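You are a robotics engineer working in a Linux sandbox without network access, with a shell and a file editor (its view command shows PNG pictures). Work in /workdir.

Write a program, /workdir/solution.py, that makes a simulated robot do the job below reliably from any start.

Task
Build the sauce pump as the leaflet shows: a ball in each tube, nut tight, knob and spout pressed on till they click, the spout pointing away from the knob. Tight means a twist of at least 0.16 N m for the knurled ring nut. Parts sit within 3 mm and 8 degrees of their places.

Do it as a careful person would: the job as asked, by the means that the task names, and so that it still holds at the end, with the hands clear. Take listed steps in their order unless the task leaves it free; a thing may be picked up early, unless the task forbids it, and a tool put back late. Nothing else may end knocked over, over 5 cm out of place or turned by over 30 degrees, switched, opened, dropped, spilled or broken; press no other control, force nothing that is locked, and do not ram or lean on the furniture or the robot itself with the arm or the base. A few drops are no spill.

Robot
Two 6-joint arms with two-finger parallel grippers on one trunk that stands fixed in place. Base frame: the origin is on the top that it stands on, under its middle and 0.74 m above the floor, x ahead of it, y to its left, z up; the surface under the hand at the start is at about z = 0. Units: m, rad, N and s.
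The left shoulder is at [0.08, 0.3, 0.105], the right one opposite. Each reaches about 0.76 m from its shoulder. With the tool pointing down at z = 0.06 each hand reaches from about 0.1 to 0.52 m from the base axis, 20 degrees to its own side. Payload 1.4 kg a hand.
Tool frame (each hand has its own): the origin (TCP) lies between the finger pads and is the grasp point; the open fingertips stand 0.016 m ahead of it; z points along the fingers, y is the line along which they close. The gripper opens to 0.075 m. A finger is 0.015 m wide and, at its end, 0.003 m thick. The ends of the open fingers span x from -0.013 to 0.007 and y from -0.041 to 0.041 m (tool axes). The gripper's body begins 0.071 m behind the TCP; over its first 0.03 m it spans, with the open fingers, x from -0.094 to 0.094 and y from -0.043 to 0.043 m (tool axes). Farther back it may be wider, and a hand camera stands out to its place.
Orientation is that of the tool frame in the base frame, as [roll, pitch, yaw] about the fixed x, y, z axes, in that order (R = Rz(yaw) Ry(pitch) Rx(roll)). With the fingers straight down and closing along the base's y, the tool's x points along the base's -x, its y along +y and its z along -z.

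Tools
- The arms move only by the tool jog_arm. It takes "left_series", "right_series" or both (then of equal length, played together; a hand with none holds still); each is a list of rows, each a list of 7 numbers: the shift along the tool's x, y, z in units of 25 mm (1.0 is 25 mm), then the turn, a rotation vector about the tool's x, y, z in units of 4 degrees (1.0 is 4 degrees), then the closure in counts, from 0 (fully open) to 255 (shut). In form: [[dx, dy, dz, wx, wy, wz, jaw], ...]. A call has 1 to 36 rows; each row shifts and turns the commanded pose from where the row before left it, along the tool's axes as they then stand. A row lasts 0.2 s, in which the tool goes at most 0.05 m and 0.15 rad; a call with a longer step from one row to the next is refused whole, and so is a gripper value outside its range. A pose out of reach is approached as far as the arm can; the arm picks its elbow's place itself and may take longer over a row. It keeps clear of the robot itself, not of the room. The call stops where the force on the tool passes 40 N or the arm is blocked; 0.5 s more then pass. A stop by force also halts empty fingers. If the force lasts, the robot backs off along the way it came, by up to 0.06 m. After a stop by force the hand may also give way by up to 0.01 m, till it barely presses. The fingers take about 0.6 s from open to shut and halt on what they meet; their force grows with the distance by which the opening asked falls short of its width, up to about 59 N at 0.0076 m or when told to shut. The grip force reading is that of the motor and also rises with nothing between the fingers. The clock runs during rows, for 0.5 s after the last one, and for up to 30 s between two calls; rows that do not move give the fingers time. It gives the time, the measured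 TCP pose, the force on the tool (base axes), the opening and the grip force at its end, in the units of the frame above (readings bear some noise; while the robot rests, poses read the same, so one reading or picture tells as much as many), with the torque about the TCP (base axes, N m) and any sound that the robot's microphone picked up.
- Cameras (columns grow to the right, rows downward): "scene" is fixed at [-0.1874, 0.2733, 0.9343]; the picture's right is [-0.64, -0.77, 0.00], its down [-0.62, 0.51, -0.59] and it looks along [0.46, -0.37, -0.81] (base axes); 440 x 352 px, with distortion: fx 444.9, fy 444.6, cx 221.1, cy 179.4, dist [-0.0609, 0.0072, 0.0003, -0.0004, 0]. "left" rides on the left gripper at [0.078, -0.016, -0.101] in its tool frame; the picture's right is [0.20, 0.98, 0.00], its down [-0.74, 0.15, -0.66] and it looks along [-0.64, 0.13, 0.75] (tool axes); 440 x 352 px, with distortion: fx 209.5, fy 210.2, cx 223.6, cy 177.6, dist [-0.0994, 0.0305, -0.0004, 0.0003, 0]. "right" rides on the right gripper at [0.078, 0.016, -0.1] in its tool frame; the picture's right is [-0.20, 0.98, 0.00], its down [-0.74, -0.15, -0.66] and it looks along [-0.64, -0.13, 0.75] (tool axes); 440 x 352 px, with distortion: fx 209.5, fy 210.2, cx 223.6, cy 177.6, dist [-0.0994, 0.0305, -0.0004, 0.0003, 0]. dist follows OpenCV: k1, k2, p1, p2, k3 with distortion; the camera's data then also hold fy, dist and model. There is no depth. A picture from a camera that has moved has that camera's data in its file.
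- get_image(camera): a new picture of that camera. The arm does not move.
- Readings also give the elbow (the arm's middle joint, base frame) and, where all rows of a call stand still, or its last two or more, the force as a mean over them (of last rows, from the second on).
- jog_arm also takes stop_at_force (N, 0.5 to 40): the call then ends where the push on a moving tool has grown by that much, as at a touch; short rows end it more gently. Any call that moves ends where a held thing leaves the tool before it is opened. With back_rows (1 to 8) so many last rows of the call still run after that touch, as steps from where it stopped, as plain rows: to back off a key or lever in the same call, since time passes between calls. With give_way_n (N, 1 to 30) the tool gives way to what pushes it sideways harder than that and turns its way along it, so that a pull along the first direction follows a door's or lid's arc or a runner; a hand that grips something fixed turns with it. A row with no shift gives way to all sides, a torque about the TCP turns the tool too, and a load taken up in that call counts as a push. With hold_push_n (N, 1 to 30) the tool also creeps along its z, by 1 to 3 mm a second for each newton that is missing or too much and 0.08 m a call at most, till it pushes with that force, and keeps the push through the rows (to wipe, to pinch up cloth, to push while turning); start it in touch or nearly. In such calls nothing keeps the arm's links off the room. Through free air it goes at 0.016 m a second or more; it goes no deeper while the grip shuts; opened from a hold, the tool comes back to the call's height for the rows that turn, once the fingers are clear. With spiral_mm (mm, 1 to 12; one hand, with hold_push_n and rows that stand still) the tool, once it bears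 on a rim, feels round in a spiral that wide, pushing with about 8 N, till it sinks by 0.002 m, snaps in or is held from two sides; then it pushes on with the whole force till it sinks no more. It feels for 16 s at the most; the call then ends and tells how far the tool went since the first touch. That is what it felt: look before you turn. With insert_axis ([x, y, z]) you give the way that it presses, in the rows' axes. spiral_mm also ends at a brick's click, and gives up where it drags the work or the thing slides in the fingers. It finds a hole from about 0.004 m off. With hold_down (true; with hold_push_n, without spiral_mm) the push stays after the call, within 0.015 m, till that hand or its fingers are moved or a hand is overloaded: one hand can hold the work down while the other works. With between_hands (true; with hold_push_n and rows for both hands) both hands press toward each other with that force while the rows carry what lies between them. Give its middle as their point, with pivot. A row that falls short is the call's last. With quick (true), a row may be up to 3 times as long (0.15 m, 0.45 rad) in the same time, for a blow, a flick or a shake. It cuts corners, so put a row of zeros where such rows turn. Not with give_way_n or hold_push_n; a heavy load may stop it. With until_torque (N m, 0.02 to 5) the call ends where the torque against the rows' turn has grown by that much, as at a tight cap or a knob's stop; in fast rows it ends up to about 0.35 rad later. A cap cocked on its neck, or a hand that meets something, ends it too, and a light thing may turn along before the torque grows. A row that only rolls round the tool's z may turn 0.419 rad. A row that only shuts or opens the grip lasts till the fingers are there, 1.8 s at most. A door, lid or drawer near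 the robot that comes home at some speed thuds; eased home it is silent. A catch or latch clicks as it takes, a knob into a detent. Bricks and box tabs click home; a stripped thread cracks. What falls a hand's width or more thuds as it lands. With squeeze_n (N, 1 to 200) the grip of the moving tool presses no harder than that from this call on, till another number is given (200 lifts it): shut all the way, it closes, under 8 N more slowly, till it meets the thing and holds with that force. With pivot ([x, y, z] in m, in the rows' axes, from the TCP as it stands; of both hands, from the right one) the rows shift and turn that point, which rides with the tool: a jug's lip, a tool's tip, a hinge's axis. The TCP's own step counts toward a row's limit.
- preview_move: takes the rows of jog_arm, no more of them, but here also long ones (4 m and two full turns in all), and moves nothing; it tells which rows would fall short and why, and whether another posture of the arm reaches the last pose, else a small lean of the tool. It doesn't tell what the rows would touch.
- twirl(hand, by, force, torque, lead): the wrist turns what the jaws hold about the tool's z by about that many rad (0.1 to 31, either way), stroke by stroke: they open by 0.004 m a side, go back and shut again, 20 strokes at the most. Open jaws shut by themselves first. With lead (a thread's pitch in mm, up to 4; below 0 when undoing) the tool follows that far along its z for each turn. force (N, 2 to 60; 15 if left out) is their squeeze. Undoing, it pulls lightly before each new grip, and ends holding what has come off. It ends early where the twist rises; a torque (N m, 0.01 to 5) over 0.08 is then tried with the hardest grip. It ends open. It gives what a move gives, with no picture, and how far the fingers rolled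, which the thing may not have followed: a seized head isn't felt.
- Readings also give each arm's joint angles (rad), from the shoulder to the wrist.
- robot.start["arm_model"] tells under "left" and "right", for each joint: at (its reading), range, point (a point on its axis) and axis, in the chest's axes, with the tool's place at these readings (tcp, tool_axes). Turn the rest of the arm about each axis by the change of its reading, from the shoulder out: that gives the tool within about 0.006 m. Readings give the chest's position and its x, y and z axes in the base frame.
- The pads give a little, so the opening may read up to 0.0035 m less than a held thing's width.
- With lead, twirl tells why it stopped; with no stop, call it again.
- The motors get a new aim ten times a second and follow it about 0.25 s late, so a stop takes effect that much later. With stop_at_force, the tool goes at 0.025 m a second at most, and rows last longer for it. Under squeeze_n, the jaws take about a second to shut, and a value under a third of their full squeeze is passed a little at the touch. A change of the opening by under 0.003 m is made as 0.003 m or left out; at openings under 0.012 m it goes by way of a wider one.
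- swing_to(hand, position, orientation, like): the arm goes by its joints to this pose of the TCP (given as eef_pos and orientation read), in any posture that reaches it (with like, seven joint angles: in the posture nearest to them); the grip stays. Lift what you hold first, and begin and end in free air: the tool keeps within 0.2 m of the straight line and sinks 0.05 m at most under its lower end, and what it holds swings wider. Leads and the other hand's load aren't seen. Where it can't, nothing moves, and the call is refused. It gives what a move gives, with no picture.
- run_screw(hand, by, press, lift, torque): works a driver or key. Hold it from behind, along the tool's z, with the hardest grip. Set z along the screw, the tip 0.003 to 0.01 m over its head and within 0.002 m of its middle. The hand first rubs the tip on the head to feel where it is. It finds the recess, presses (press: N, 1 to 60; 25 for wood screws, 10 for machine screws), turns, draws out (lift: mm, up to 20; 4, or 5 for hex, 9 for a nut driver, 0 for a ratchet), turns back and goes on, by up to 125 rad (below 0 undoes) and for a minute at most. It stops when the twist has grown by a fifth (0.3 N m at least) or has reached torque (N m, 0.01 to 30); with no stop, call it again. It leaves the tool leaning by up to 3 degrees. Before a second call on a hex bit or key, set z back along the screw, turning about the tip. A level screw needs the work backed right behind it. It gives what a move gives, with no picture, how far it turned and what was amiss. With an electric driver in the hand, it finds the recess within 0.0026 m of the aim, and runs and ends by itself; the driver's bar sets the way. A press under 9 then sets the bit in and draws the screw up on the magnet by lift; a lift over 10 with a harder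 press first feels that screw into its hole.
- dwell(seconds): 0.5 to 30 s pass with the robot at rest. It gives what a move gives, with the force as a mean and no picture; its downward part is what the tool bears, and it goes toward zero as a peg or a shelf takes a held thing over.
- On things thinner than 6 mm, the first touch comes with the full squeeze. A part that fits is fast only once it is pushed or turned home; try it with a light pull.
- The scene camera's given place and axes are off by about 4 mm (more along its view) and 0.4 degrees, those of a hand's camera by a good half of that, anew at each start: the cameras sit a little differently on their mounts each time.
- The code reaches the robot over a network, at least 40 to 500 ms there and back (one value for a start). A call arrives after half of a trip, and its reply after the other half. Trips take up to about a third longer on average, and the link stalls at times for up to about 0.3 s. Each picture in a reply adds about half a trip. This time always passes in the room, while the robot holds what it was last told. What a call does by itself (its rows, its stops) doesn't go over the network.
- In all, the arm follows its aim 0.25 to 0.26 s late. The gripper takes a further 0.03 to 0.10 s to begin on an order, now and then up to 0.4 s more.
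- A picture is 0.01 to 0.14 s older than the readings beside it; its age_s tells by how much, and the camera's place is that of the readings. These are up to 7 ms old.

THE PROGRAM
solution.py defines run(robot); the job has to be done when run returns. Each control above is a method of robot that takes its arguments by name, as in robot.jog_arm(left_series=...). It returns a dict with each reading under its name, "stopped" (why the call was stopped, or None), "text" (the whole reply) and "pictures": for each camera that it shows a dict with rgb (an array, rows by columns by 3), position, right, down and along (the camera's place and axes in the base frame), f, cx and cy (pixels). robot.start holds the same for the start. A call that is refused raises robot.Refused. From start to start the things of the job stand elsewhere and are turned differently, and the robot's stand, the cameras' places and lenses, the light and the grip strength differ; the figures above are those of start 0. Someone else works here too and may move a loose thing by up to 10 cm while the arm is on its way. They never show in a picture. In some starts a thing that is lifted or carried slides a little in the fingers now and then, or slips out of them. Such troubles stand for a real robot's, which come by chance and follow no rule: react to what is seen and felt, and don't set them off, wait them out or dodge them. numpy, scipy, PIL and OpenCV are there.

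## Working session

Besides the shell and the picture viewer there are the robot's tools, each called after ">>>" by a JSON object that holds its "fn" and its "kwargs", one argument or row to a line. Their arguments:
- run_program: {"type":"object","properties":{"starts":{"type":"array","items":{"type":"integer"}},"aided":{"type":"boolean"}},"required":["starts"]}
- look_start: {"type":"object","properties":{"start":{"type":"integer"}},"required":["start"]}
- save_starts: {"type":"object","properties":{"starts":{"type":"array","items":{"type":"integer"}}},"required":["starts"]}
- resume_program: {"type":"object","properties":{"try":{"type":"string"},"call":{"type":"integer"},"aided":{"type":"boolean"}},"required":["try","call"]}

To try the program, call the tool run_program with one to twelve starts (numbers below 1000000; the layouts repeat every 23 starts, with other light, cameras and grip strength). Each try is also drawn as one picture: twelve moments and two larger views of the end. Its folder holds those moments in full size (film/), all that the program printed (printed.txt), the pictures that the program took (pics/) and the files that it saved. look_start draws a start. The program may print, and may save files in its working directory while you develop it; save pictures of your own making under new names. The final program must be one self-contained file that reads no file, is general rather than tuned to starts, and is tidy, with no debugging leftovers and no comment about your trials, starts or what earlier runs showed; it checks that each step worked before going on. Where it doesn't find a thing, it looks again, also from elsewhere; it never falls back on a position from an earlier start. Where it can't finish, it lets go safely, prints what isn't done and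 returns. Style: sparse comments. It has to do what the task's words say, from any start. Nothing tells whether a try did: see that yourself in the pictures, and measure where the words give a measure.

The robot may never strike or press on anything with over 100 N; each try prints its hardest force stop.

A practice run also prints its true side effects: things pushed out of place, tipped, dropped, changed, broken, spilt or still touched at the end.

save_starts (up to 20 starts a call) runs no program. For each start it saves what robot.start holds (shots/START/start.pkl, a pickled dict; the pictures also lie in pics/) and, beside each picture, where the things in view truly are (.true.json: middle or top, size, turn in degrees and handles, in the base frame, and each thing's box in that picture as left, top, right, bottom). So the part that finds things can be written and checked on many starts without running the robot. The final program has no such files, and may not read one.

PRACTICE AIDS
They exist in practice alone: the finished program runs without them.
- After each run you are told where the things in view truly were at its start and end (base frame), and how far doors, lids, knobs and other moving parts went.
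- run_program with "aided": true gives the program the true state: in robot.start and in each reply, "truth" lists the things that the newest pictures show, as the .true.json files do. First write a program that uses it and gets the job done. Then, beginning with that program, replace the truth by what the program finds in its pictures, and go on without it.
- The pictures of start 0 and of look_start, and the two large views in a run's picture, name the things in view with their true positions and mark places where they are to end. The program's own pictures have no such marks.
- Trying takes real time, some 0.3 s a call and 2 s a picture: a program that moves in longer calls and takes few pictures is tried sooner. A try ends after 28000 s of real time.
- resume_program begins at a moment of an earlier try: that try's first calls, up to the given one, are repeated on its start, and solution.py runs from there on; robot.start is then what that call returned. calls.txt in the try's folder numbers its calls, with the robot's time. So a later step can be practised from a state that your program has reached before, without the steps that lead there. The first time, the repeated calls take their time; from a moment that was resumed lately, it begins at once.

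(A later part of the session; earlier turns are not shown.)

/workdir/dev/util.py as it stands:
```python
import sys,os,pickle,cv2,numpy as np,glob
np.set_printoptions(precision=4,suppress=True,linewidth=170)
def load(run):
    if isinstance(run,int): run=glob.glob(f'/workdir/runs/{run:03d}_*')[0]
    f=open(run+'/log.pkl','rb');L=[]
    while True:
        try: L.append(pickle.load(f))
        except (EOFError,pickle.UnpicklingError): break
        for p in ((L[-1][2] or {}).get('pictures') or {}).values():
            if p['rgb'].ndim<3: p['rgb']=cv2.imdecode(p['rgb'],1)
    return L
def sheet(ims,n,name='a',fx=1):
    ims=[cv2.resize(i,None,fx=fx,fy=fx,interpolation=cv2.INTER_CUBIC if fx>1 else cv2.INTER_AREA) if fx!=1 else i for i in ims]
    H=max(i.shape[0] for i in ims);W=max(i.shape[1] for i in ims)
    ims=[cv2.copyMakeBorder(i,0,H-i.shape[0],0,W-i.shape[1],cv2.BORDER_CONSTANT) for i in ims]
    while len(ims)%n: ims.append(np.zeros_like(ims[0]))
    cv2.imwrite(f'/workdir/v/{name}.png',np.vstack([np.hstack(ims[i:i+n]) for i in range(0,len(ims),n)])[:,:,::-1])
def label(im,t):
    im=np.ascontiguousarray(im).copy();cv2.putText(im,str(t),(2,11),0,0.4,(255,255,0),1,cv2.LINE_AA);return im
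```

```bash
cd /workdir; cat src/40_arm* ; cat src/30_parts*; cat dev/kp.py
```

```text
# ---------------------------------------------------------------- the arms

LINKS = np.array([0.02, 0.264, 0.245, 0.06, 0.074, 0.1663, 0.044])
LOW = np.array([-2.583, -1.535, 0.035, -1.535, 0.035, -2.059])
HIGH = np.array([3.019, 2.059, 3.054, 1.535, 3.106, 2.059])
STIFFNESS = np.array([80.0, 80, 80, 10, 10, 10])
FRICTION = np.array([5, 6, 9, -7, -6.5, 6.5]) / 1000  # as lag in rad; the signs make a shake cancel at the tool
SHAKE = np.geomspace(3.5, 1.5, 7) * (-1) ** np.arange(7)
SWEEP = np.array([0.4, 0.45, 0.4, 0.25, 0.2, 0.1])  # roughly how far the hand goes per rad of each joint
OPEN = 0.075

# How far the true arm may be from its readings. The last two change as it moves.
DOUBTS = dict(zero=[0.01, 0.015, 0.02, 0.06, 0.025, 0.035], flex=[0.002, 0.003, 0.01], play=[0.002] * 3 + [0.005] * 3,
              links=[0.0015] * 7, base=[0.02] * 3 + [0.015] * 3, mount=[0.002] * 3 + [0.003] * 3,
              drift=[0.002] * 3 + [0.003] * 3, slack=[0.001] * 3 + [0.003] * 3)
DOUBT = np.concatenate(list(DOUBTS.values()))
SLOT = {name: slice(end - len(v), end)
        for (name, v), end in zip(DOUBTS.items(), np.cumsum([len(v) for v in DOUBTS.values()]))}

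# Sections of a finger from its root to its tip: z, back and front x, thickness, gap to the pad's plane.
FINGER = np.array([[-66, -50, 13, 20, 3], [-55, -41, 7.8, 23.3, 3.5], [-18, -30.5, 7.8, 7.7, 0], [16, -7, 5.2, 2.3, 0]])


def finger_rings(swell):
    rings = capped([np.array([[f + swell, g, z], [f + swell, t + swell, z], [b - swell, min(t, 8) + swell, z],
                              [b - swell, 0, z]]) + [0, 0, swell] for z, b, f, t, g in FINGER])
    return rings, (rings * [1, -1, 1])[:, ::-1]


def finger_balls():
    balls = []
    for z in (14.5, 11, 7, 3, -1, -6, -11, -17, -24, -32, -41, -51, -60):
        back, front, thick = (np.interp(z, FINGER[:, 0], FINGER[:, k]) for k in (1, 2, 3))
        r = max(thick / 2, 1.5)
        back = min(back, np.interp(z, [-58, -38, -18, 10], [-94, -58, -33, -11]))  # with the web behind the finger
        balls += [(x, r, z, r) for x in np.linspace(back + r, front - r, int((front - back) / (2 * r + 1)) + 1)]
    return np.array(balls) / 1000


FINGER_RINGS, FINGER_BALLS = finger_rings(0), finger_balls()
FINGERS, STOUT_FINGERS = ([Shape([rings]) for rings in finger_rings(swell)] for swell in (0, 1.2))
PALM = Shape([block((-94, -45, -104), (4, 45, -66)), block((-78, -34, -205), (-10, 34, -104)),
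              block((4, -32, -125), (94, 32, -88))])
PALM_BALLS = np.array([(x, y, z, 9) for x, y, z in grid(np.linspace(-87, -1, 6), np.linspace(-36, 36, 5), [-77, -95])
                       if z > -80 or abs(y) > 30 or abs(x + 44) > 40]
                      + [(-44, 0, z, 37) for z in (-120, -145, -170)]
                      + [(x, 0, -118, 12) for x in (5, 25, 45, 65)]) / 1000
LIMB = Shape([block((-36, -36, -30), (36, 36, 290))])


def chain(side, q, links=LINKS):
    """The frames of upper arm, forearm, wrist and tool at the joint angles q."""
    q, L = np.moveaxis(q, -1, 0), np.moveaxis(links, -1, 0)
    upper = shift(0.06, 0.3 * side, 0.105) @ about(2, -side * q[0]) @ shift(L[0]) @ about(1, q[1])
    fore = upper @ shift(z=L[1]) @ about(1, q[2])
    wrist = fore @ shift(-L[3], 0, L[2]) @ about(1, q[3])
    hand = wrist @ shift(z=L[4]) @ about(0, -side * (q[4] - np.pi / 2)) @ about(2, -side * q[5])
    return upper, fore, wrist, hand @ shift(L[6], 0, L[5])


def joints(side, T):
    """The joint angles at which the tool reads T; nan where it is out of reach."""
    w = put(T, np.array([-LINKS[6], 0, -LINKS[5]])) - [0.06, 0.3 * side, 0.105]
    heading = np.arctan2(w[..., 1], w[..., 0])
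    M = about(2, -heading) @ T
    pitch = (np.arctan2(M[..., 0, 2], M[..., 2, 2]) + np.pi / 4) % (2 * np.pi) - np.pi / 4
    swing = -np.arcsin(np.clip(M[..., 1, 2], -1, 1))
    roll = yaw(about(0, -swing) @ about(1, -pitch) @ M)
    x, h = size(w[..., :2]) - LINKS[0] - LINKS[4] * np.sin(pitch), w[..., 2] - LINKS[4] * np.cos(pitch)
    a, b = LINKS[1], np.hypot(LINKS[2], LINKS[3])
    bend = (x * x + h * h - a * a - b * b) / (2 * a * b)
    bend = np.arccos(np.where(abs(bend) < 1, bend, np.nan))
    q2 = np.arctan2(x, h) - np.arctan2(b * np.sin(bend), a + b * np.cos(bend))
    q3 = bend + np.arctan2(LINKS[3], LINKS[2])
    return np.stack([-side * heading, q2, q3, pitch - q2 - q3, np.pi / 2 - side * swing, -side * roll], -1)


def leeway(q):
    """How far the joints are from their stops, a straight elbow, a folded wrist and a wrist over the shoulder."""
    room = np.minimum(q - LOW - [0, 0, 0.45, 0, 0.3, 0], HIGH - q - [0, 0, 0.2, 0, 0.3, 0]).min(-1)
    room = np.minimum(room, 2.68 - abs(q[..., 4] - np.pi / 2 - q[..., 5]))
    pitch = np.cumsum(q[..., 1:4], -1)
    out = np.sin(pitch) @ LINKS[[1, 2, 4]] - LINKS[3] * np.cos(pitch[..., 1])
    return np.nan_to_num(np.minimum(room, 6 * (out - 0.015)), nan=-1.0)


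def weight_torques(q):
    wrist = 1.5 * np.sin(q[..., 1:4].sum(-1)) * np.sin(q[..., 4])
    fore = q[..., 1] + q[..., 2]
    elbow = wrist + 4.6 * np.sin(fore) - 1.1 * np.cos(fore)
    return np.stack([elbow + 8 * np.sin(q[..., 1]), elbow, wrist], -1)


def seen_pose(picture):
    axes = np.c_[picture["right"], picture["down"], picture["along"]]
    return pose(picture["position"], Rotation.from_matrix(axes).as_matrix())


class Arm:
    """One arm: its calibration, and a drive that makes up for the friction and softness of its joints."""

    def __init__(self, robot, name):
        self.robot, self.name, self.side = robot, name, 1.0 if name == "left" else -1.0
        self.errors = np.zeros(len(DOUBT))
        self.way, self.bias, self.travelled = np.zeros(6), np.zeros(6), np.zeros(6)
        self.held, self.jaw, self.heard, self.q = None, 0.0, "", None
        self.read(robot.start)
        self.goal = self.aim = self.q
        self.trail, self.mishaps = [], []
        self.aim_known, self.usable, self.parked, self.first_view = False, False, False, None
        self.mount = inv(chain(self.side, self.q)[3]) @ seen_pose(robot.start["pictures"][name])

    def read(self, reply):
        turn = Rotation.from_euler("xyz", reply[self.name + "_orientation"]).as_matrix()
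        self.now_at(joints(self.side, pose(reply[self.name + "_eef_pos"], turn)))
        self.width, self.twist = reply[self.name + "_gripper_width"], reply[self.name + "_wrist_torque"][2]
        self.posture = list(reply[self.name + "_joint angles"])
        self.listen(reply)

    def listen(self, reply):
        self.heard += " ".join(line for line in reply["text"].splitlines() if line.startswith("heard"))

    def now_at(self, q):
        if self.q is not None:
            self.travelled += abs(q - self.q)
            self.way = np.clip(self.way + (q - self.q) / 0.005, -1, 1)
        self.q = q

    def frames(self, q, errors=None, way=0.0):
        e = self.errors if errors is None else errors
        true = q + e[..., SLOT["zero"]] + e[..., SLOT["drift"]] + e[..., SLOT["slack"]] + e[..., SLOT["play"]] * way
        true[..., 1:4] += e[..., SLOT["flex"]] * weight_torques(q)
        foot = shift(0.06, 0.3 * self.side)
        base = nudge(foot, e[..., SLOT["base"]]) @ inv(foot)
        return [base @ T for T in chain(self.side, true, LINKS + e[..., SLOT["links"]])]

    def tool(self, errors=None):
        return self.frames(self.q, errors, self.way)[3]

    def eye(self, errors=None):
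        """The camera in the tool frame."""
        return nudge(self.mount, (self.errors if errors is None else errors)[..., SLOT["mount"]])

    def solve(self, T, exact=True, way=0.0):
        """The joint readings at which the tool truly is at T."""
        foot = shift(0.06, 0.3 * self.side)
        rough = foot @ inv(nudge(foot, self.errors[SLOT["base"]]))
        want = joints(self.side, rough @ T)
        q = want - self.errors[SLOT["zero"]]
        for _ in range(2 * exact):
            q = q + want - joints(self.side, rough @ self.frames(q, way=way)[3])
        return q

    def balls(self, q, opening):
        """Spheres that cover the arm at the joint readings q: centres, radii and how many belong to the fingers."""
        upper, fore, wrist, tool = self.frames(q)
        along = np.linspace(0, 1, 7)[:, None]
        groups = [(tool @ shift(y=opening / 2), FINGER_BALLS), (tool @ shift(y=-opening / 2), FINGER_BALLS * [1, -1, 1, 1]),
                  (tool, np.vstack([PALM_BALLS, [*put(self.mount, -0.009 * UP), 0.021]])),
                  (wrist, np.array([[-0.055, 0, 0.065, 0.046], [0, 0, 0, 0.04], [0, 0, 0.04, 0.036], [0.045, 0, 0.074, 0.04]])),
                  (fore, along * [0, 0, 0.24, -0.008] + [-0.058, 0, -0.01, 0.046]),
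                  (upper, along * [0, 0, 0.264, 0] + [0, 0, 0, 0.048])]
        centres = np.concatenate([put(T, b[:, :3]) for T, b in groups], -2)
        return centres, np.concatenate([b[:, 3] for _, b in groups]), 2 * len(FINGER_BALLS)

    def opening(self):
        return OPEN * (1 - self.jaw / 255)

    def load(self):
        return None if self.held is None else put(self.held.T, self.held.kind.hull)

    def fingers(self, shapes=FINGERS):
        return [(shape, shift(y=sign * self.width / 2)) for shape, sign in zip(shapes, (1, -1))]

    def solids(self):
        upper, fore, _, tool = self.frames(self.q, way=self.way)
        return ([(shape, tool @ T) for shape, T in self.fingers(STOUT_FINGERS)]
                + [(PALM, tool), (LIMB, upper), (LIMB, fore @ shift(-0.055))])

    def effort(self, q, force, point):
        """How far the joints' aims must lead for a force at a point of the tool frame."""
        P = put(chain(self.side, q[..., None, :] + np.vstack([np.zeros(6), np.eye(6) * 1e-5]))[3], point)
        return ((P[..., 1:, :] - P[..., :1, :]) * np.asarray(force)[..., None, :]).sum(-1) / 1e-5 / STIFFNESS

    def sag(self, q):
        if self.held is None:
            return self.bias
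        kind = self.held.kind
        return self.bias + self.effort(q, UP * 9.8 * kind.mass, put(self.held.T, kind.shape.middle))

    def synchronise(self):
        """Learns the commanded pose, if it is in doubt, by naming one. That is refused too near the robot itself."""
        if not self.aim_known:
            self.bias = np.zeros(6)
            T = chain(self.side, self.q + self.sag(self.q))[3]
            angles = Rotation.from_matrix(T[:3, :3]).as_euler("xyz").tolist()
            with contextlib.suppress(self.robot.Refused):
                self.read(self.robot.swing_to(hand=self.name, position=T[:3, 3].tolist(), orientation=angles, like=self.posture))
                self.aim, self.goal, self.aim_known = joints(self.side, T), self.q, True

    def send(self, aims, **options):
        aims = np.vstack([self.aim, np.clip(aims, LOW + 0.005, HIGH - 0.005)])
        T = chain(self.side, aims)[3]
        step = gap(T[:-1], T[1:])
        pieces = np.maximum(size(step[:, :3]) / 0.046, size(step[:, 3:]) / 0.14).astype(int) + 1
        aims = np.vstack([aims[:1]] + [np.linspace(a, b, n + 1)[1:] for a, b, n in zip(aims, aims[1:], pieces)])
        T = chain(self.side, aims)[3]
        rows = gap(np.eye(4), inv(T[:-1]) @ T[1:]) / np.repeat([0.025, np.radians(4)], 3)
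        rows = np.c_[rows, np.full(len(rows), self.jaw)]
        for first in range(0, len(rows), 36):
            reply = self.robot.jog_arm(**{self.name + "_series": rows[first:first + 36].tolist()}, **options)
            self.read(reply)
            if reply["stopped"] or ("out of reach" in reply["text"] and abs(step).max() > 1e-6):
                self.goal = self.aim = self.q
                self.aim_known = False
                raise Trouble(f"the {self.name} arm {reply['stopped'] or 'fell short'}")
        self.aim = aims[-1]

    def drive(self, path, lead=0.0, shake=0.0, settle=False):
        """Goes through the joint readings of path, one a row. A shake frees the joints of their friction."""
        path = np.atleast_2d(path)
        if shake:
            extra = np.outer((-1) ** np.arange(len(path)), FRICTION) * shake
        else:
            extra = np.clip(np.diff(path, axis=0, prepend=self.goal[None]) / 0.001, -1, 1) * abs(FRICTION)
        aims = path + self.sag(path) + lead
        end = aims[-1] + np.outer(np.r_[SHAKE, 0] if settle else [0], FRICTION)
        self.goal = path[-1]
        self.trail.append(path)
        self.send(np.vstack([aims + extra, end if settle or shake else aims[-1] + extra[-1]]))
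        if settle or shake:
            self.way = self.way / 2
            self.travelled += 0.005

    def line(self, T, step=0.012, start=None):
        """The joint readings that take the tool straight to T."""
        start = self.frames(self.goal)[3] if start is None else start
        x = gap(start, T)
        n = int(max(size(x[:3]), size(x[3:]) * 0.15) / step) + 1
        path = self.solve(nudge(start, np.linspace(0, 1, n + 1)[1:, None] * x))
        if (leeway(path) < -0.02).any():
            raise Trouble(f"the {self.name} arm does not reach")
        return path

    def reach(self, T, tolerance):
        """Goes straight to T, in free air, and makes up for what the joints fall short."""
        self.drive(self.line(T, 0.006), settle=True)
        for _ in range(3):
            short = self.solve(T, way=self.way) - self.q
            if size(gap(self.tool(), T)[:3]) < tolerance:
                break
            if size(gap(self.frames(self.q)[3], self.frames(self.q + self.bias + short)[3])[:3]) > 0.02:
                raise Trouble(f"the {self.name} hand meets something")
            self.bias = self.bias + 0.7 * short
            self.drive(self.goal, settle=True)

    def retrace(self):
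        """Backs out to where the last long move ended."""
        path, self.trail = np.vstack([self.q] + self.trail)[:0:-1], []
        if len(path):
            away = size((path - self.q) * SWEEP)
            path = path[np.flatnonzero(away < away.min() + 0.004)[-1]:]
            self.bias = self.bias / 2
            self.drive(np.vstack([path[2:-1:2], path[-1]]))
        self.trail = []
        self.synchronise()

    def set_jaw(self, opening, squeeze=None):
        self.jaw = float(np.clip(255 * (1 - opening / OPEN), 0, 255))
        self.send(np.tile(self.aim, (1 if squeeze is None else 2, 1)), **({"squeeze_n": squeeze} if squeeze else {}))


# ---------------------------------------------------------------- the parts

BIG_TUBE, SMALL_TUBE, TUBE_TOP = -0.0309, 0.0343, 0.130
CROCK_TOP, CROCK_FLOOR, LID_HOLES = 0.110, 0.008, (-0.030, 0.035)
SPOUT_TIP = np.array([0.073, 0, 0.047])
PEGS = np.array([(-90, 35, 9.3, 27), (-25, 35, 10.5, 27), (-95, -40, 6, 16), (-45, -40, 6, 16), (15, -40, 5, 17),
                 (80, -40, 5, 17)])


def crock_skins():
    profile = ((2, 0), (0, 2), (0, 108.2), (0.7, 109.4), (2, 110), (3.9, 110), (5.2, 109.4), (5.9, 108.2), (5.9, 6))
    return [np.array([rounded(75 - i, 50 - i, 15 - i, z) for i, z in profile])]


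def body_skins():
    big, small = BIG_TUBE * 1000, SMALL_TUBE * 1000
    a, b = np.linspace(1.525, 2 * np.pi - 1.525, 18), np.linspace(-1.525, 1.525, 14)
    foot = np.c_[np.r_[big + 20 * np.cos(a), small + 17 * np.cos(b)], np.r_[20 * np.sin(a), 17 * np.sin(b)]]
    return [capped([np.c_[foot, np.full(32, z)] for z in (0, 15)]),
            lathe([(18, 15), (18, 130), (14.8, 130), (14.8, 15)], big),
            lathe([(10.9, 15), (10.9, 130), (7.8, 130), (7.8, 15)], small)]


def lid_skins():
    return [block((-76, -51, 0), (76, 51, 2)), block((-40, 48.6, 2), (40, 51, 17)),
            block((-40, -51, 2), (40, -48.6, 17)),
            lathe([(20, 2), (19, 2), (19, 0)], -30), lathe([(13.2, 2), (12.2, 2), (12.2, 0)], 35)]


def spout_skins():
    path = bent([(0, 36.6), (0, 61.2), (57.5, 69.2), (69.9, 50.8)], (13.2, 9.5))
    tip = path[-1] + unit(path[-1] - path[-2]) * 9.8
    return [lathe([(11.2, 8), (12.4, 0), (15, 0), (15, 29.8), (5.4, 36.6), (5.4, 36.7)]), pipe(path, 5.4),
            capped(pipe(np.array([path[-1], tip]), 6))]


def leaflet_skins():
    return [put(shift(0, -96, 4.7) @ about(0, np.radians(60)), block((-210, 0, -3), (210, 301.4, 0)))]


def board_skins():
    pegs = [lathe([(r, 10), (r, z), (0, z)], x, y, 16) for x, y, r, z in PEGS]
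    return [block((-125, -70, 0), (125, 70, 10))] + pegs


class Kind:
    """What is known of a sort of part. Its origin is at its foot and its z points up when it stands.

    rests: the ways it may lie, as (axis, degrees about it, spread in rad). turning: the holds to turn or press it by.
    least: the share of its outline that a picture has to confirm.
    """

    def __init__(self, name, skins, colour, rests, holds=(), turning=(), mass=0.01, squeeze=0, lathed=False, flips=False,
                 least=0.3, layer="fine"):
        self.name, self.colour, self.holds, self.turning = name, colour, holds, turning
        self.mass, self.squeeze, self.lathed, self.flips, self.least = mass, squeeze, lathed, flips, least
        self.shape = Shape(skins, layer)
        self.rests = np.array([about(axis, np.radians(angle)) for axis, angle, _ in rests])
        self.wobble = np.array([rest[2] for rest in rests])
        step = float(np.clip(self.shape.radius / 20, 0.002, 0.01))
        strewn = self.shape.surface(int(4 * self.shape.areas.sum() / step ** 2))[0]
        self.points = np.vstack([thinned(self.shape.P, 0.002), thinned(strewn, step)])
        self.hull = thinned(self.points, max(0.008, self.shape.radius / 8))
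        self.corners = self.points[np.unique((self.points @ DIRECTIONS.T).argmax(0))]

    def flipped(self, T):
        return T @ about(0, np.pi) @ shift(z=-2 * self.shape.middle[2])

    def head_up(self, T):
        """The same pose with z up, for a kind that is alike at both ends."""
        return self.flipped(T) if self.flips and T[2, 2] < 0 else T

    def alike(self, T):
        """The poses that look like T but are brought upright in other ways."""
        if self.flips and lean(T) > 1.2:
            return [T, self.flipped(T)]
        return T @ about(2, all_round(6)) if self.lathed and lean(T) > 2.9 else [T]

    def stands(self, T):
        return lean(self.head_up(T)) < 0.12

    @functools.cache
    def aspect(self, direction):
        """Samples as seen from a direction: edges, points a little along them, the surface and a halo round it."""
        shape = self.shape
        eye = shape.middle + DIRECTIONS[direction] * (0.3 + shape.radius)
        i, face = RANDOM.permutation(shape.edges(eye)), shape.surface(300)[0]
        halo = shape.P[np.resize(i, 400)]
        halo = halo + unit(np.cross(halo - eye, RANDOM.normal(size=(400, 3)))) * (0.004 + 0.06 * shape.radius)
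        beside = [~shape.hides(eye, 2 * (halo + k * (shape.P[np.resize(i, 400)] - halo)) - eye) for k in (0, 0.7)]
        groups = (shape.P[i], shape.P[i] + shape.tangent[i] * 0.001, face[~shape.hides(eye, face)], halo[np.all(beside, 0)])
        return np.float32([np.resize(group, (48, 3)) for group in groups])


class Hold:
    """A place to grip: the fingers close across the z of its frame, or only along its y if it is flat.

    They may reach `below` under its origin; `deepest` is how far up the pads it may come, and `aside` how far off
    the tool's axis. A weak hold only does for moving a thing about on the table.
    """

    def __init__(self, frame, width, below, deepest=0.0, cost=0.0, flat=False, weak=False, aside=2.0):
        self.frame, self.cost, self.flat, self.weak = pose(frame[:3, 3] / 1000, frame[:3, :3]), cost, flat, weak
        self.width, self.below, self.deepest, self.aside = np.array([width, below, deepest, aside]) / 1000


STANDING, LYING, LEANING, HEAD_DOWN = (0, 0, 0), (0, 90, 0.1), (0, 40, 0.15), (0, 180, 0)
CROCK = Kind("crock", crock_skins(), "tan", [STANDING])
BOARD = Kind("board", board_skins(), "tan", [STANDING], least=0.45)
LEAFLET = Kind("leaflet", leaflet_skins(), "white", [STANDING], least=0.7)
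BODY = Kind("body", body_skins(), "steel", [STANDING, LYING, (0, -90, 0.1)], mass=0.38, squeeze=200,
            holds=[Hold(shift(x, 0, z), width, 30, cost=(x > 0) / 2 + (z < 118))
                   for x, width in ((-30.9, 36), (34.3, 21.8)) for z in (118, 70)])
LID = Kind("lid", lid_skins(), "steel", [STANDING], mass=0.14, squeeze=200,
           holds=[Hold(shift(x, y, 11), 2.4, 7.5, cost=abs(x) / 50, flat=True) for x in (-15, 0, 15) for y in (-49.8, 49.8)])
SPOUT = Kind("spout", spout_skins(), "steel", [(0, 105, 0.15), (0, -105, 0.15), (1, 42, 0.1)], mass=0.06, squeeze=200,
             holds=[Hold(shift(z=17), 30, 17, 2), Hold(shift(z=46), 10.8, 99, 4, 2, weak=True),
                    *(Hold(shift(x, 0, 61.2 + 0.14 * x) @ about(1, 1.43), 10.8, 99, 4, x / 13, weak=True) for x in (20, 40))],
             turning=[Hold(shift(9, 0, 56), 10.8, 16, flat=True),
                      Hold(shift(17, 0, 63.6) @ about(1, -0.14), 10.8, 16, 5, 1.5, flat=True)], least=0.25)
SPRING = Kind("spring", [lathe([(0, 0), (12.5, 0), (12.5, 50), (0, 50)])], "steel", [STANDING, LYING], lathed=True,
              flips=True, squeeze=25, least=0.25, layer="filled", holds=[Hold(shift(z=40), 26, 12, 2)])
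BALL = Kind("ball", [lathe([(0, 0)] + [(5.6 * np.sin(t), 7 - 5.6 * np.cos(t)) for t in np.linspace(0.6, np.pi, 11)], n=24)],
            "mirror", [STANDING], lathed=True, squeeze=20, least=0.25, layer="matte",
            holds=[Hold(shift(z=6.4), 12.8, 6.4), Hold(shift(z=6.4), 12.8, 6.4, cost=3, aside=-2.6)])
PLUNGER = Kind("plunger", [lathe([(0, 0), (14.1, 0), (14.1, 15.5), (6, 15.5), (6, 113.5), (4.5, 115), (0, 115)])],
               "steel", [STANDING, LYING], lathed=True, mass=0.08, squeeze=200,
               holds=[Hold(shift(z=102), 12, 30), Hold(shift(z=85), 12, 10, cost=0.5)])
NUT = Kind("nut", [lathe([(0, 0), (23.9, 0), (23.9, 22.2), (22.1, 24), (6.4, 24), (6.4, 14)])], "steel", [STANDING],
           lathed=True, mass=0.1, squeeze=40, holds=[Hold(shift(z=13), 47.8, 12)], turning=[Hold(shift(z=25), 47.8, 24)])
COLLAR = Kind("collar", [lathe([(7.1, 6.5), (7.1, 0), (12.8, 0), (12.8, 13), (7.1, 13), (7.1, 6.5)])], "white",
              [STANDING, LEANING, LYING], lathed=True, flips=True, squeeze=20,
              holds=[Hold(shift(z=7.5), 25.6, 6.5), *(Hold(shift(z=7.5), 25.6, 10, cost=1.5, aside=x) for x in (2, -2.6))])
KNOB = Kind("knob", [lathe([(0, 0), (11.2, 0), (11.2, 15), (20.2, 17), (20.2, 25), (15.6, 32), (0, 32)])], "red",
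            [STANDING, (0, 60, 0.2), LYING, HEAD_DOWN], lathed=True, squeeze=200, holds=[Hold(shift(z=21), 40.4, 18, 2)],
            turning=[Hold(shift(z=21), 40.4, 18)])


class Thing:
    """A part in the room. While a hand holds it, T is its pose in the tool frame."""

    def __init__(self, kind, T):
        self.kind, self.T, self.hand = kind, T, None
        self.missed_in = None  # the first view that showed its place empty
        self.blind_spots = []  # where a camera has wrongly missed it

    def where(self):
        return self.T if self.hand is None else self.hand.tool() @ self.T

    def miss(self, view):
        if not any(size(view.T[:3, 3] - eye) < 0.06 for eye in self.blind_spots):
            self.missed_in = self.missed_in or view


from rp import *
from fake import Fake
j=undump('/workdir/runs/049_start368/trouble564.pkl',Fake(368%23));a=j.arms[1]
print(a.q.round(3),a.goal.round(3),leeway(a.goal),a.parked,j.arms[0].parked,a.trail)
for skip in [None]+j.things:
    print(skip and skip.kind.name,(j.obstacles(a,{skip:None} if skip else None)(a.goal[None])*1000).round(1),end='; ')
T=a.frames(a.goal)[3];print(T.round(3))
for d in ([0,0,.01],[0,0,.03],[0,0,.07]):
    q=a.solve(np.array([shift(*d)@T,T@shift(z=-d[2])]));print(d,leeway(q).round(3),(j.obstacles(a)(q)*1000).round(1))
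```

```bash
cd /workdir; ls runs/049_start372 | head -40; ls dev | tr '\n' ' '; cat dev/lg.sh; cat dev/pn.py; cat dev/rp.py; dev/lg.sh 049_start372 plunger 220 | head -60
```

```text
calls.txt
dev.txt
film
film.png
log.pkl
pics
printed.txt
shots.pkl
solution.py
state0.pkl
state1.pkl
state2.pkl
state3.pkl
state4.pkl
state5.pkl
trouble195.pkl
trouble226.pkl
trouble255.pkl
trouble286.pkl
trouble317.pkl
trouble348.pkl
trouble379.pkl
trouble411.pkl
_m.py _r.py _t.py ba.py ba2.py ba7.pkl ba7b.pkl bd.py big.py bl.py bl2.py boxcal.py bs.py cal_cache.py cand_037.py cc.py cc2.py ce.py core.py crops.py cs.py e1.py e2.py ed.py em.py em2.py em7.pkl fake.py fallback_029.py fc.py fg.py fing.py fing2.py fr.py fr2.py geo.py gl.py h1.py h2.py h3.py hx.py hx2.py ie.py kin.py kp.py lag.pkl lagscan.py lead.py lg.sh log.py mass.py ms.py mv.py nutlog.py nutraw.py off.py ov.py p_dith.py p_exp.py p_fric.py p_grip.py p_main.py p_press.py p_self.py p_survey.py p_trunk.py pe.py pl.py pl2.py pn.py poses7.pkl pro.py py rc.py rp.py rv.py s1.py s2.py s3.py s4.py s5.py s6.py s7.py sc.py self2.py self_ev.pkl self_ev.py sh.py shapes0.py sl.py sp.py sp2.pkl sp2.py spb.py spf.py src_037 src_041 src_049 t1.py t2.py tk.py tr.py trace.py tt.py util.py x_knob.py x_nut.py #!/bin/bash
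# lg.sh run [from-pattern] [width]
awk -v p="${2:-STEP 1}" '$0~p{f=1} f' /workdir/runs/$1/dev.txt | sed -E 's/ +/ /g; s/ = None//; s/\[ /[/g; s/ \]/]/g' | cut -d' ' -f2,5- | cut -c1-${3:-150}
"""pn.py run calls... : pictures by call number, with believed outlines on the right"""
from util import *
import core as C
from core import *
K={k.name:k for k in vars(C).values() if isinstance(k,Kind)}
d='/workdir/runs/'+sys.argv[1];log=load(d);want=[int(a) for a in sys.argv[2:]];shots={};f=open(d+'/shots.pkl','rb')
while True:
    try: s=pickle.load(f)
    except Exception: break
    if s[0] in want: shots[s[0]]=s
ims=[]
for n in want:
    p=[v for k,v in log[n][2]['pictures'].items() if k!='scene'][0];im=p['rgb'] if np.ndim(p['rgb'])==3 else cv2.imdecode(p['rgb'],1)
    im=np.uint8(255*(im[:250,:,::-1]/255.)**.7);z=1.6;im=cv2.resize(im,None,fx=z,fy=z,interpolation=cv2.INTER_CUBIC)
    if n in shots:
        v=View.__new__(View);v.f=np.array([p['f'],p.get('fy',p['f'])]);v.c=np.array([p['cx'],p['cy']]);v.k=np.array(p['dist']);v.T=shots[n][1]
        for k,T in shots[n][2]:
            if k in os.environ.get('K','knob').split(','):
                sh=K[k].shape
                for u in v.project(put(T,sh.P[sh.edges(put(inv(T),v.T[:3,3]))])):
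                    if abs(u).max()<999: cv2.circle(im,tuple(np.round((u+.5)*z-.5).astype(int).tolist()),0,(0,255,0),1)
    cv2.putText(im,str(n),(2,im.shape[0]-5),0,0.6,(0,255,255),1);ims.append(im)
while len(ims)%2: ims.append(ims[0]*0)
cv2.imwrite('/tmp/cs.png',np.vstack([np.hstack(ims[i:i+2]) for i in range(0,len(ims),2)]))
"""offline replay helpers"""
from util import *
import core as C, json
from core import *
exec(open('/workdir/dev/log.py').read())
class Stub:
    def __init__(s,L): s.start=L[0][2]; s.next=None
    def get_image(s,camera): return s.next
def alltruth(n):
    D={}
    for f in glob.glob(f'/workdir/shots/{n%23}/pics/*.true.json'):
        t=json.load(open(f))
        for o in (t if isinstance(t,list) else t['things']): D[(o['name'],tuple(o['centre']))]=o
    return list(D.values())
def logtruth(L):
    D={}
    for n,a,r in L:
        for o in r.get('truth') or []:
            k=o['name']
            if k in KINDS and not any(p['name']==k and size(np.subtract(p['centre'],o['centre']))<.004 for p in D.values()): D[len(D)]=o
    return list(D.values())
def replay(L,room,upto=None):
    for i,(n,a,r) in enumerate(L[:upto]):
        if n=='get_image' and a['camera']!='scene':
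            room.robot.next=r
            v=room.photograph(room.arms[a['camera']=='right']); v.i=i
            yield v
        elif n in('jog_arm','swing_to'):
            for arm in room.arms:
                if arm.name+'_series' in a or a.get('hand')==arm.name: arm.read(r)
def overlay(v,things,fx=2,col=(255,0,255),T=None):
    im=cv2.resize(v.rgb,None,fx=fx,fy=fx,interpolation=cv2.INTER_CUBIC)
    sol=[(t.kind.shape,t.where()) if hasattr(t,'kind') else t for t in things]
    for k,(sh,T) in enumerate(sol):
        i=v.visible_edges(sh,T,[s for j,s in enumerate(sol) if j!=k])
        P=put(T,sh.P[i]);uv=v.project(P);uv=uv[v.sees(uv)]
        for u in ((uv+.5)*fx-.5).round().astype(int):
            if 0<=u[1]<im.shape[0] and 0<=u[0]<im.shape[1]: im[u[1],u[0]]=col
    return im
ORD=[CROCK,BOARD,LEAFLET,KNOB,BODY,LID,NUT,COLLAR,PLUNGER,SPRING,SPOUT,BALL]
def calibrated(path):
    L=load(path);room=Room(Stub(L));tr=logtruth(L)
    for o in tr:
        if o['tilt']<3 and KINDS[o['name']] not in (SPRING,BALL): room.add(KINDS[o['name']],tpose(o),resting(.0005,.006))
    V=[]
    for v in replay(L,room):
        if not any(w.arm is v.arm for w in V): room.sight_fingers(v)
        v.res=room.observe(v,room.things)
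        V.append(v)
    return room,V,tr
42 > locate plunger None
42 best_guess plunger . plunger None . = (0.550 0.617 T[372.5 99.8 0.4]l0y151 0.000)
42 > locate nut None
42 best_guess nut . nut None . = (0.629 0.554 T[285.6 36.3 1.3]l0y-149 0)
42 > locate collar None
42 best_guess collar . collar None . = (0.447 0.646 T[331.1 -257.3 1.]l0y-80 0.000)
42 > locate collar None
42 best_guess collar . collar None . = (0.442 0.619 T[207.7 -314. 6.8]l26y73 0.150)
42 > locate spout None
42 best_guess spout . spout None . = (0.329 0.374 T[520.6 -387.4 18.5]l95y-173 0.150)
42 > locate spring None
42 best_guess spring . spring None . = (0.644 0.548 T[232.7 -198. 1.5]l0y46 0.000)
42 > locate ball None
42 best_guess ball . ball None . = (0.557 0.662 T[255.9 -288.2 1.]l0y-0 0)
42 > locate ball None
42 best_guess ball . ball None . = (0.496 0.554 T[563.3 -449.7 -0.3]l0y108 0)
42 > look_over crock T[337.1 -93.3 -0.1]l0y-92
44 look left crock = True leaf+94 boar+74 knob+55 plun+62 nut+49 coll+78 spou+35 spri+82 croc+59/0.2mm P0
44 look_over crock T[337.1 -93.3 -0.1]l0y-92 = True
44 truth crock [0.338, -0.092] [0.0, 0.11] y-93 t0
44 things ['leafletT[637.6 -27.3 0.1]l0y-75', 'boardT[433.1 -395.5 0.]l0y-84', 'crockT[336.9 -93. -0.1]l0y-92', 'knobT[492.4 -201.8 0.2]l0y157', 'lidT[368.3 274.9 0.]l0y65', 'bodyT[242.8 152.5 -0.2]l0y47', 'plungerT[372.
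44 ==== STEP 1 body in the crock
48 plan body seat 6 = (right T[-32.4 0.9 117.]l150y150 . 0.056 seat 1) T[-32.4 0.9 117.]l150y150
48 > pick right body T[-32.4 0.9 117.]l150y150 . 0.056
51 REFIT body 0.30>0.42 [1. -0.8 0. 0. 0. 0.4]
51 look right body = True leaf+90 croc+45 lid+32 plun+32 P45
51 reconsider body = False
54 reach T[210.8 125.1 135.9]l150y-163 0.002 miss [-0.1 1.2 -0.9] bias [-0. -3. -3. 1. 1. -3.]
55 look right body = True leaf+90 croc+43 lid+32 plun+34 body+40/0.2mm P43
58 reach T[221.2 128.5 116.9]l150y-163 0.001 miss [-0.9 0.3 -0.5] bias [-3. -6. 2. -1. -0. -4.]
59 look right body = True leaf+90 croc+44 lid+30 plun+45 body+37/0.6mm P44
60 set_jaw 0 200 w 34.5
62 look right body leaf+89 croc+39 plun+50 nut+33 P39 held T[35.6 15.5 115.3]l150y146
62 plan body seat 20 = (right T[-31.2 0.2 117.5]l150y150 . 0.000 seat 1) T[-31.2 0.2 117.5]l150y150
62 > lower right seat 1
64 look right body leaf+91 croc+35 knob+55 P35 held T[35.6 15.5 115.3]l150y146
64 REFIT crock 0.35>0.44 [0.5 0.2 -0. -0. 0. -0.6]
66 reach T[335.7 -123.9 233.4]l150y-123 0.002 miss [0.9 1.2 1.1] bias [-1. -4. -2. -3. 1. -3.]
67 look right body leaf+90 croc+32 knob+47 lid+34 nut+35 P32 held T[35.6 15.5 115.3]l150y146
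67 REFIT body 0.36>0.44 [1.3 0.6 -2.7 -0.3 1.2 0.2]
69 reach T[335.5 -123.6 153.3]l149y-123 0.001 miss [-0.9 0.4 -0.6] bias [-3. -3. -6. -3. -2. -3.]
70 look right body = True leaf+95 croc+33 knob+59 nut+43 body+46/1.3mm P33 held T[38. 15.7 112.]l148y146
70 > sink right seat 1 0.018 0.003
70 height right seat 1 = 0.030
71 height right seat 1 = 0.020
71 sink right seat 1 0.018 0.003 = True
71 > sink right seat 1 0 0.006
71 height right seat 1 = 0.020
72 height right seat 1 = 0.006
73 height right seat 1 = 0.001
73 sink right seat 1 0 0.006 = True
73 > release right 0.048
74 set_jaw 0.048 w 47.5
76 look right body = True leaf+94 croc+33 knob+58 nut+45 body+44/2.3mm P38
76 presence . body . = 0.305
76 truth crock [0.338, -0.092] [0.0, 0.11] y-93 t0 | body [0.339, -0.092] [0.008, 0.138] y87 t0
76 ==== STEP 2 ball in the big tube
79 plan ball seat 6 = (right T[-5. 1.3 18.]l165y165 . 0.033 seat 22) T[-5. 1.3 18.]l165y165
79 > pick right ball T[-5. 1.3 18.]l165y165 . 0.033
81 look right ball = True boar+55 croc+51 knob+50 coll+28 spou+27 spri+39 ball+58/3.0mm P51
```

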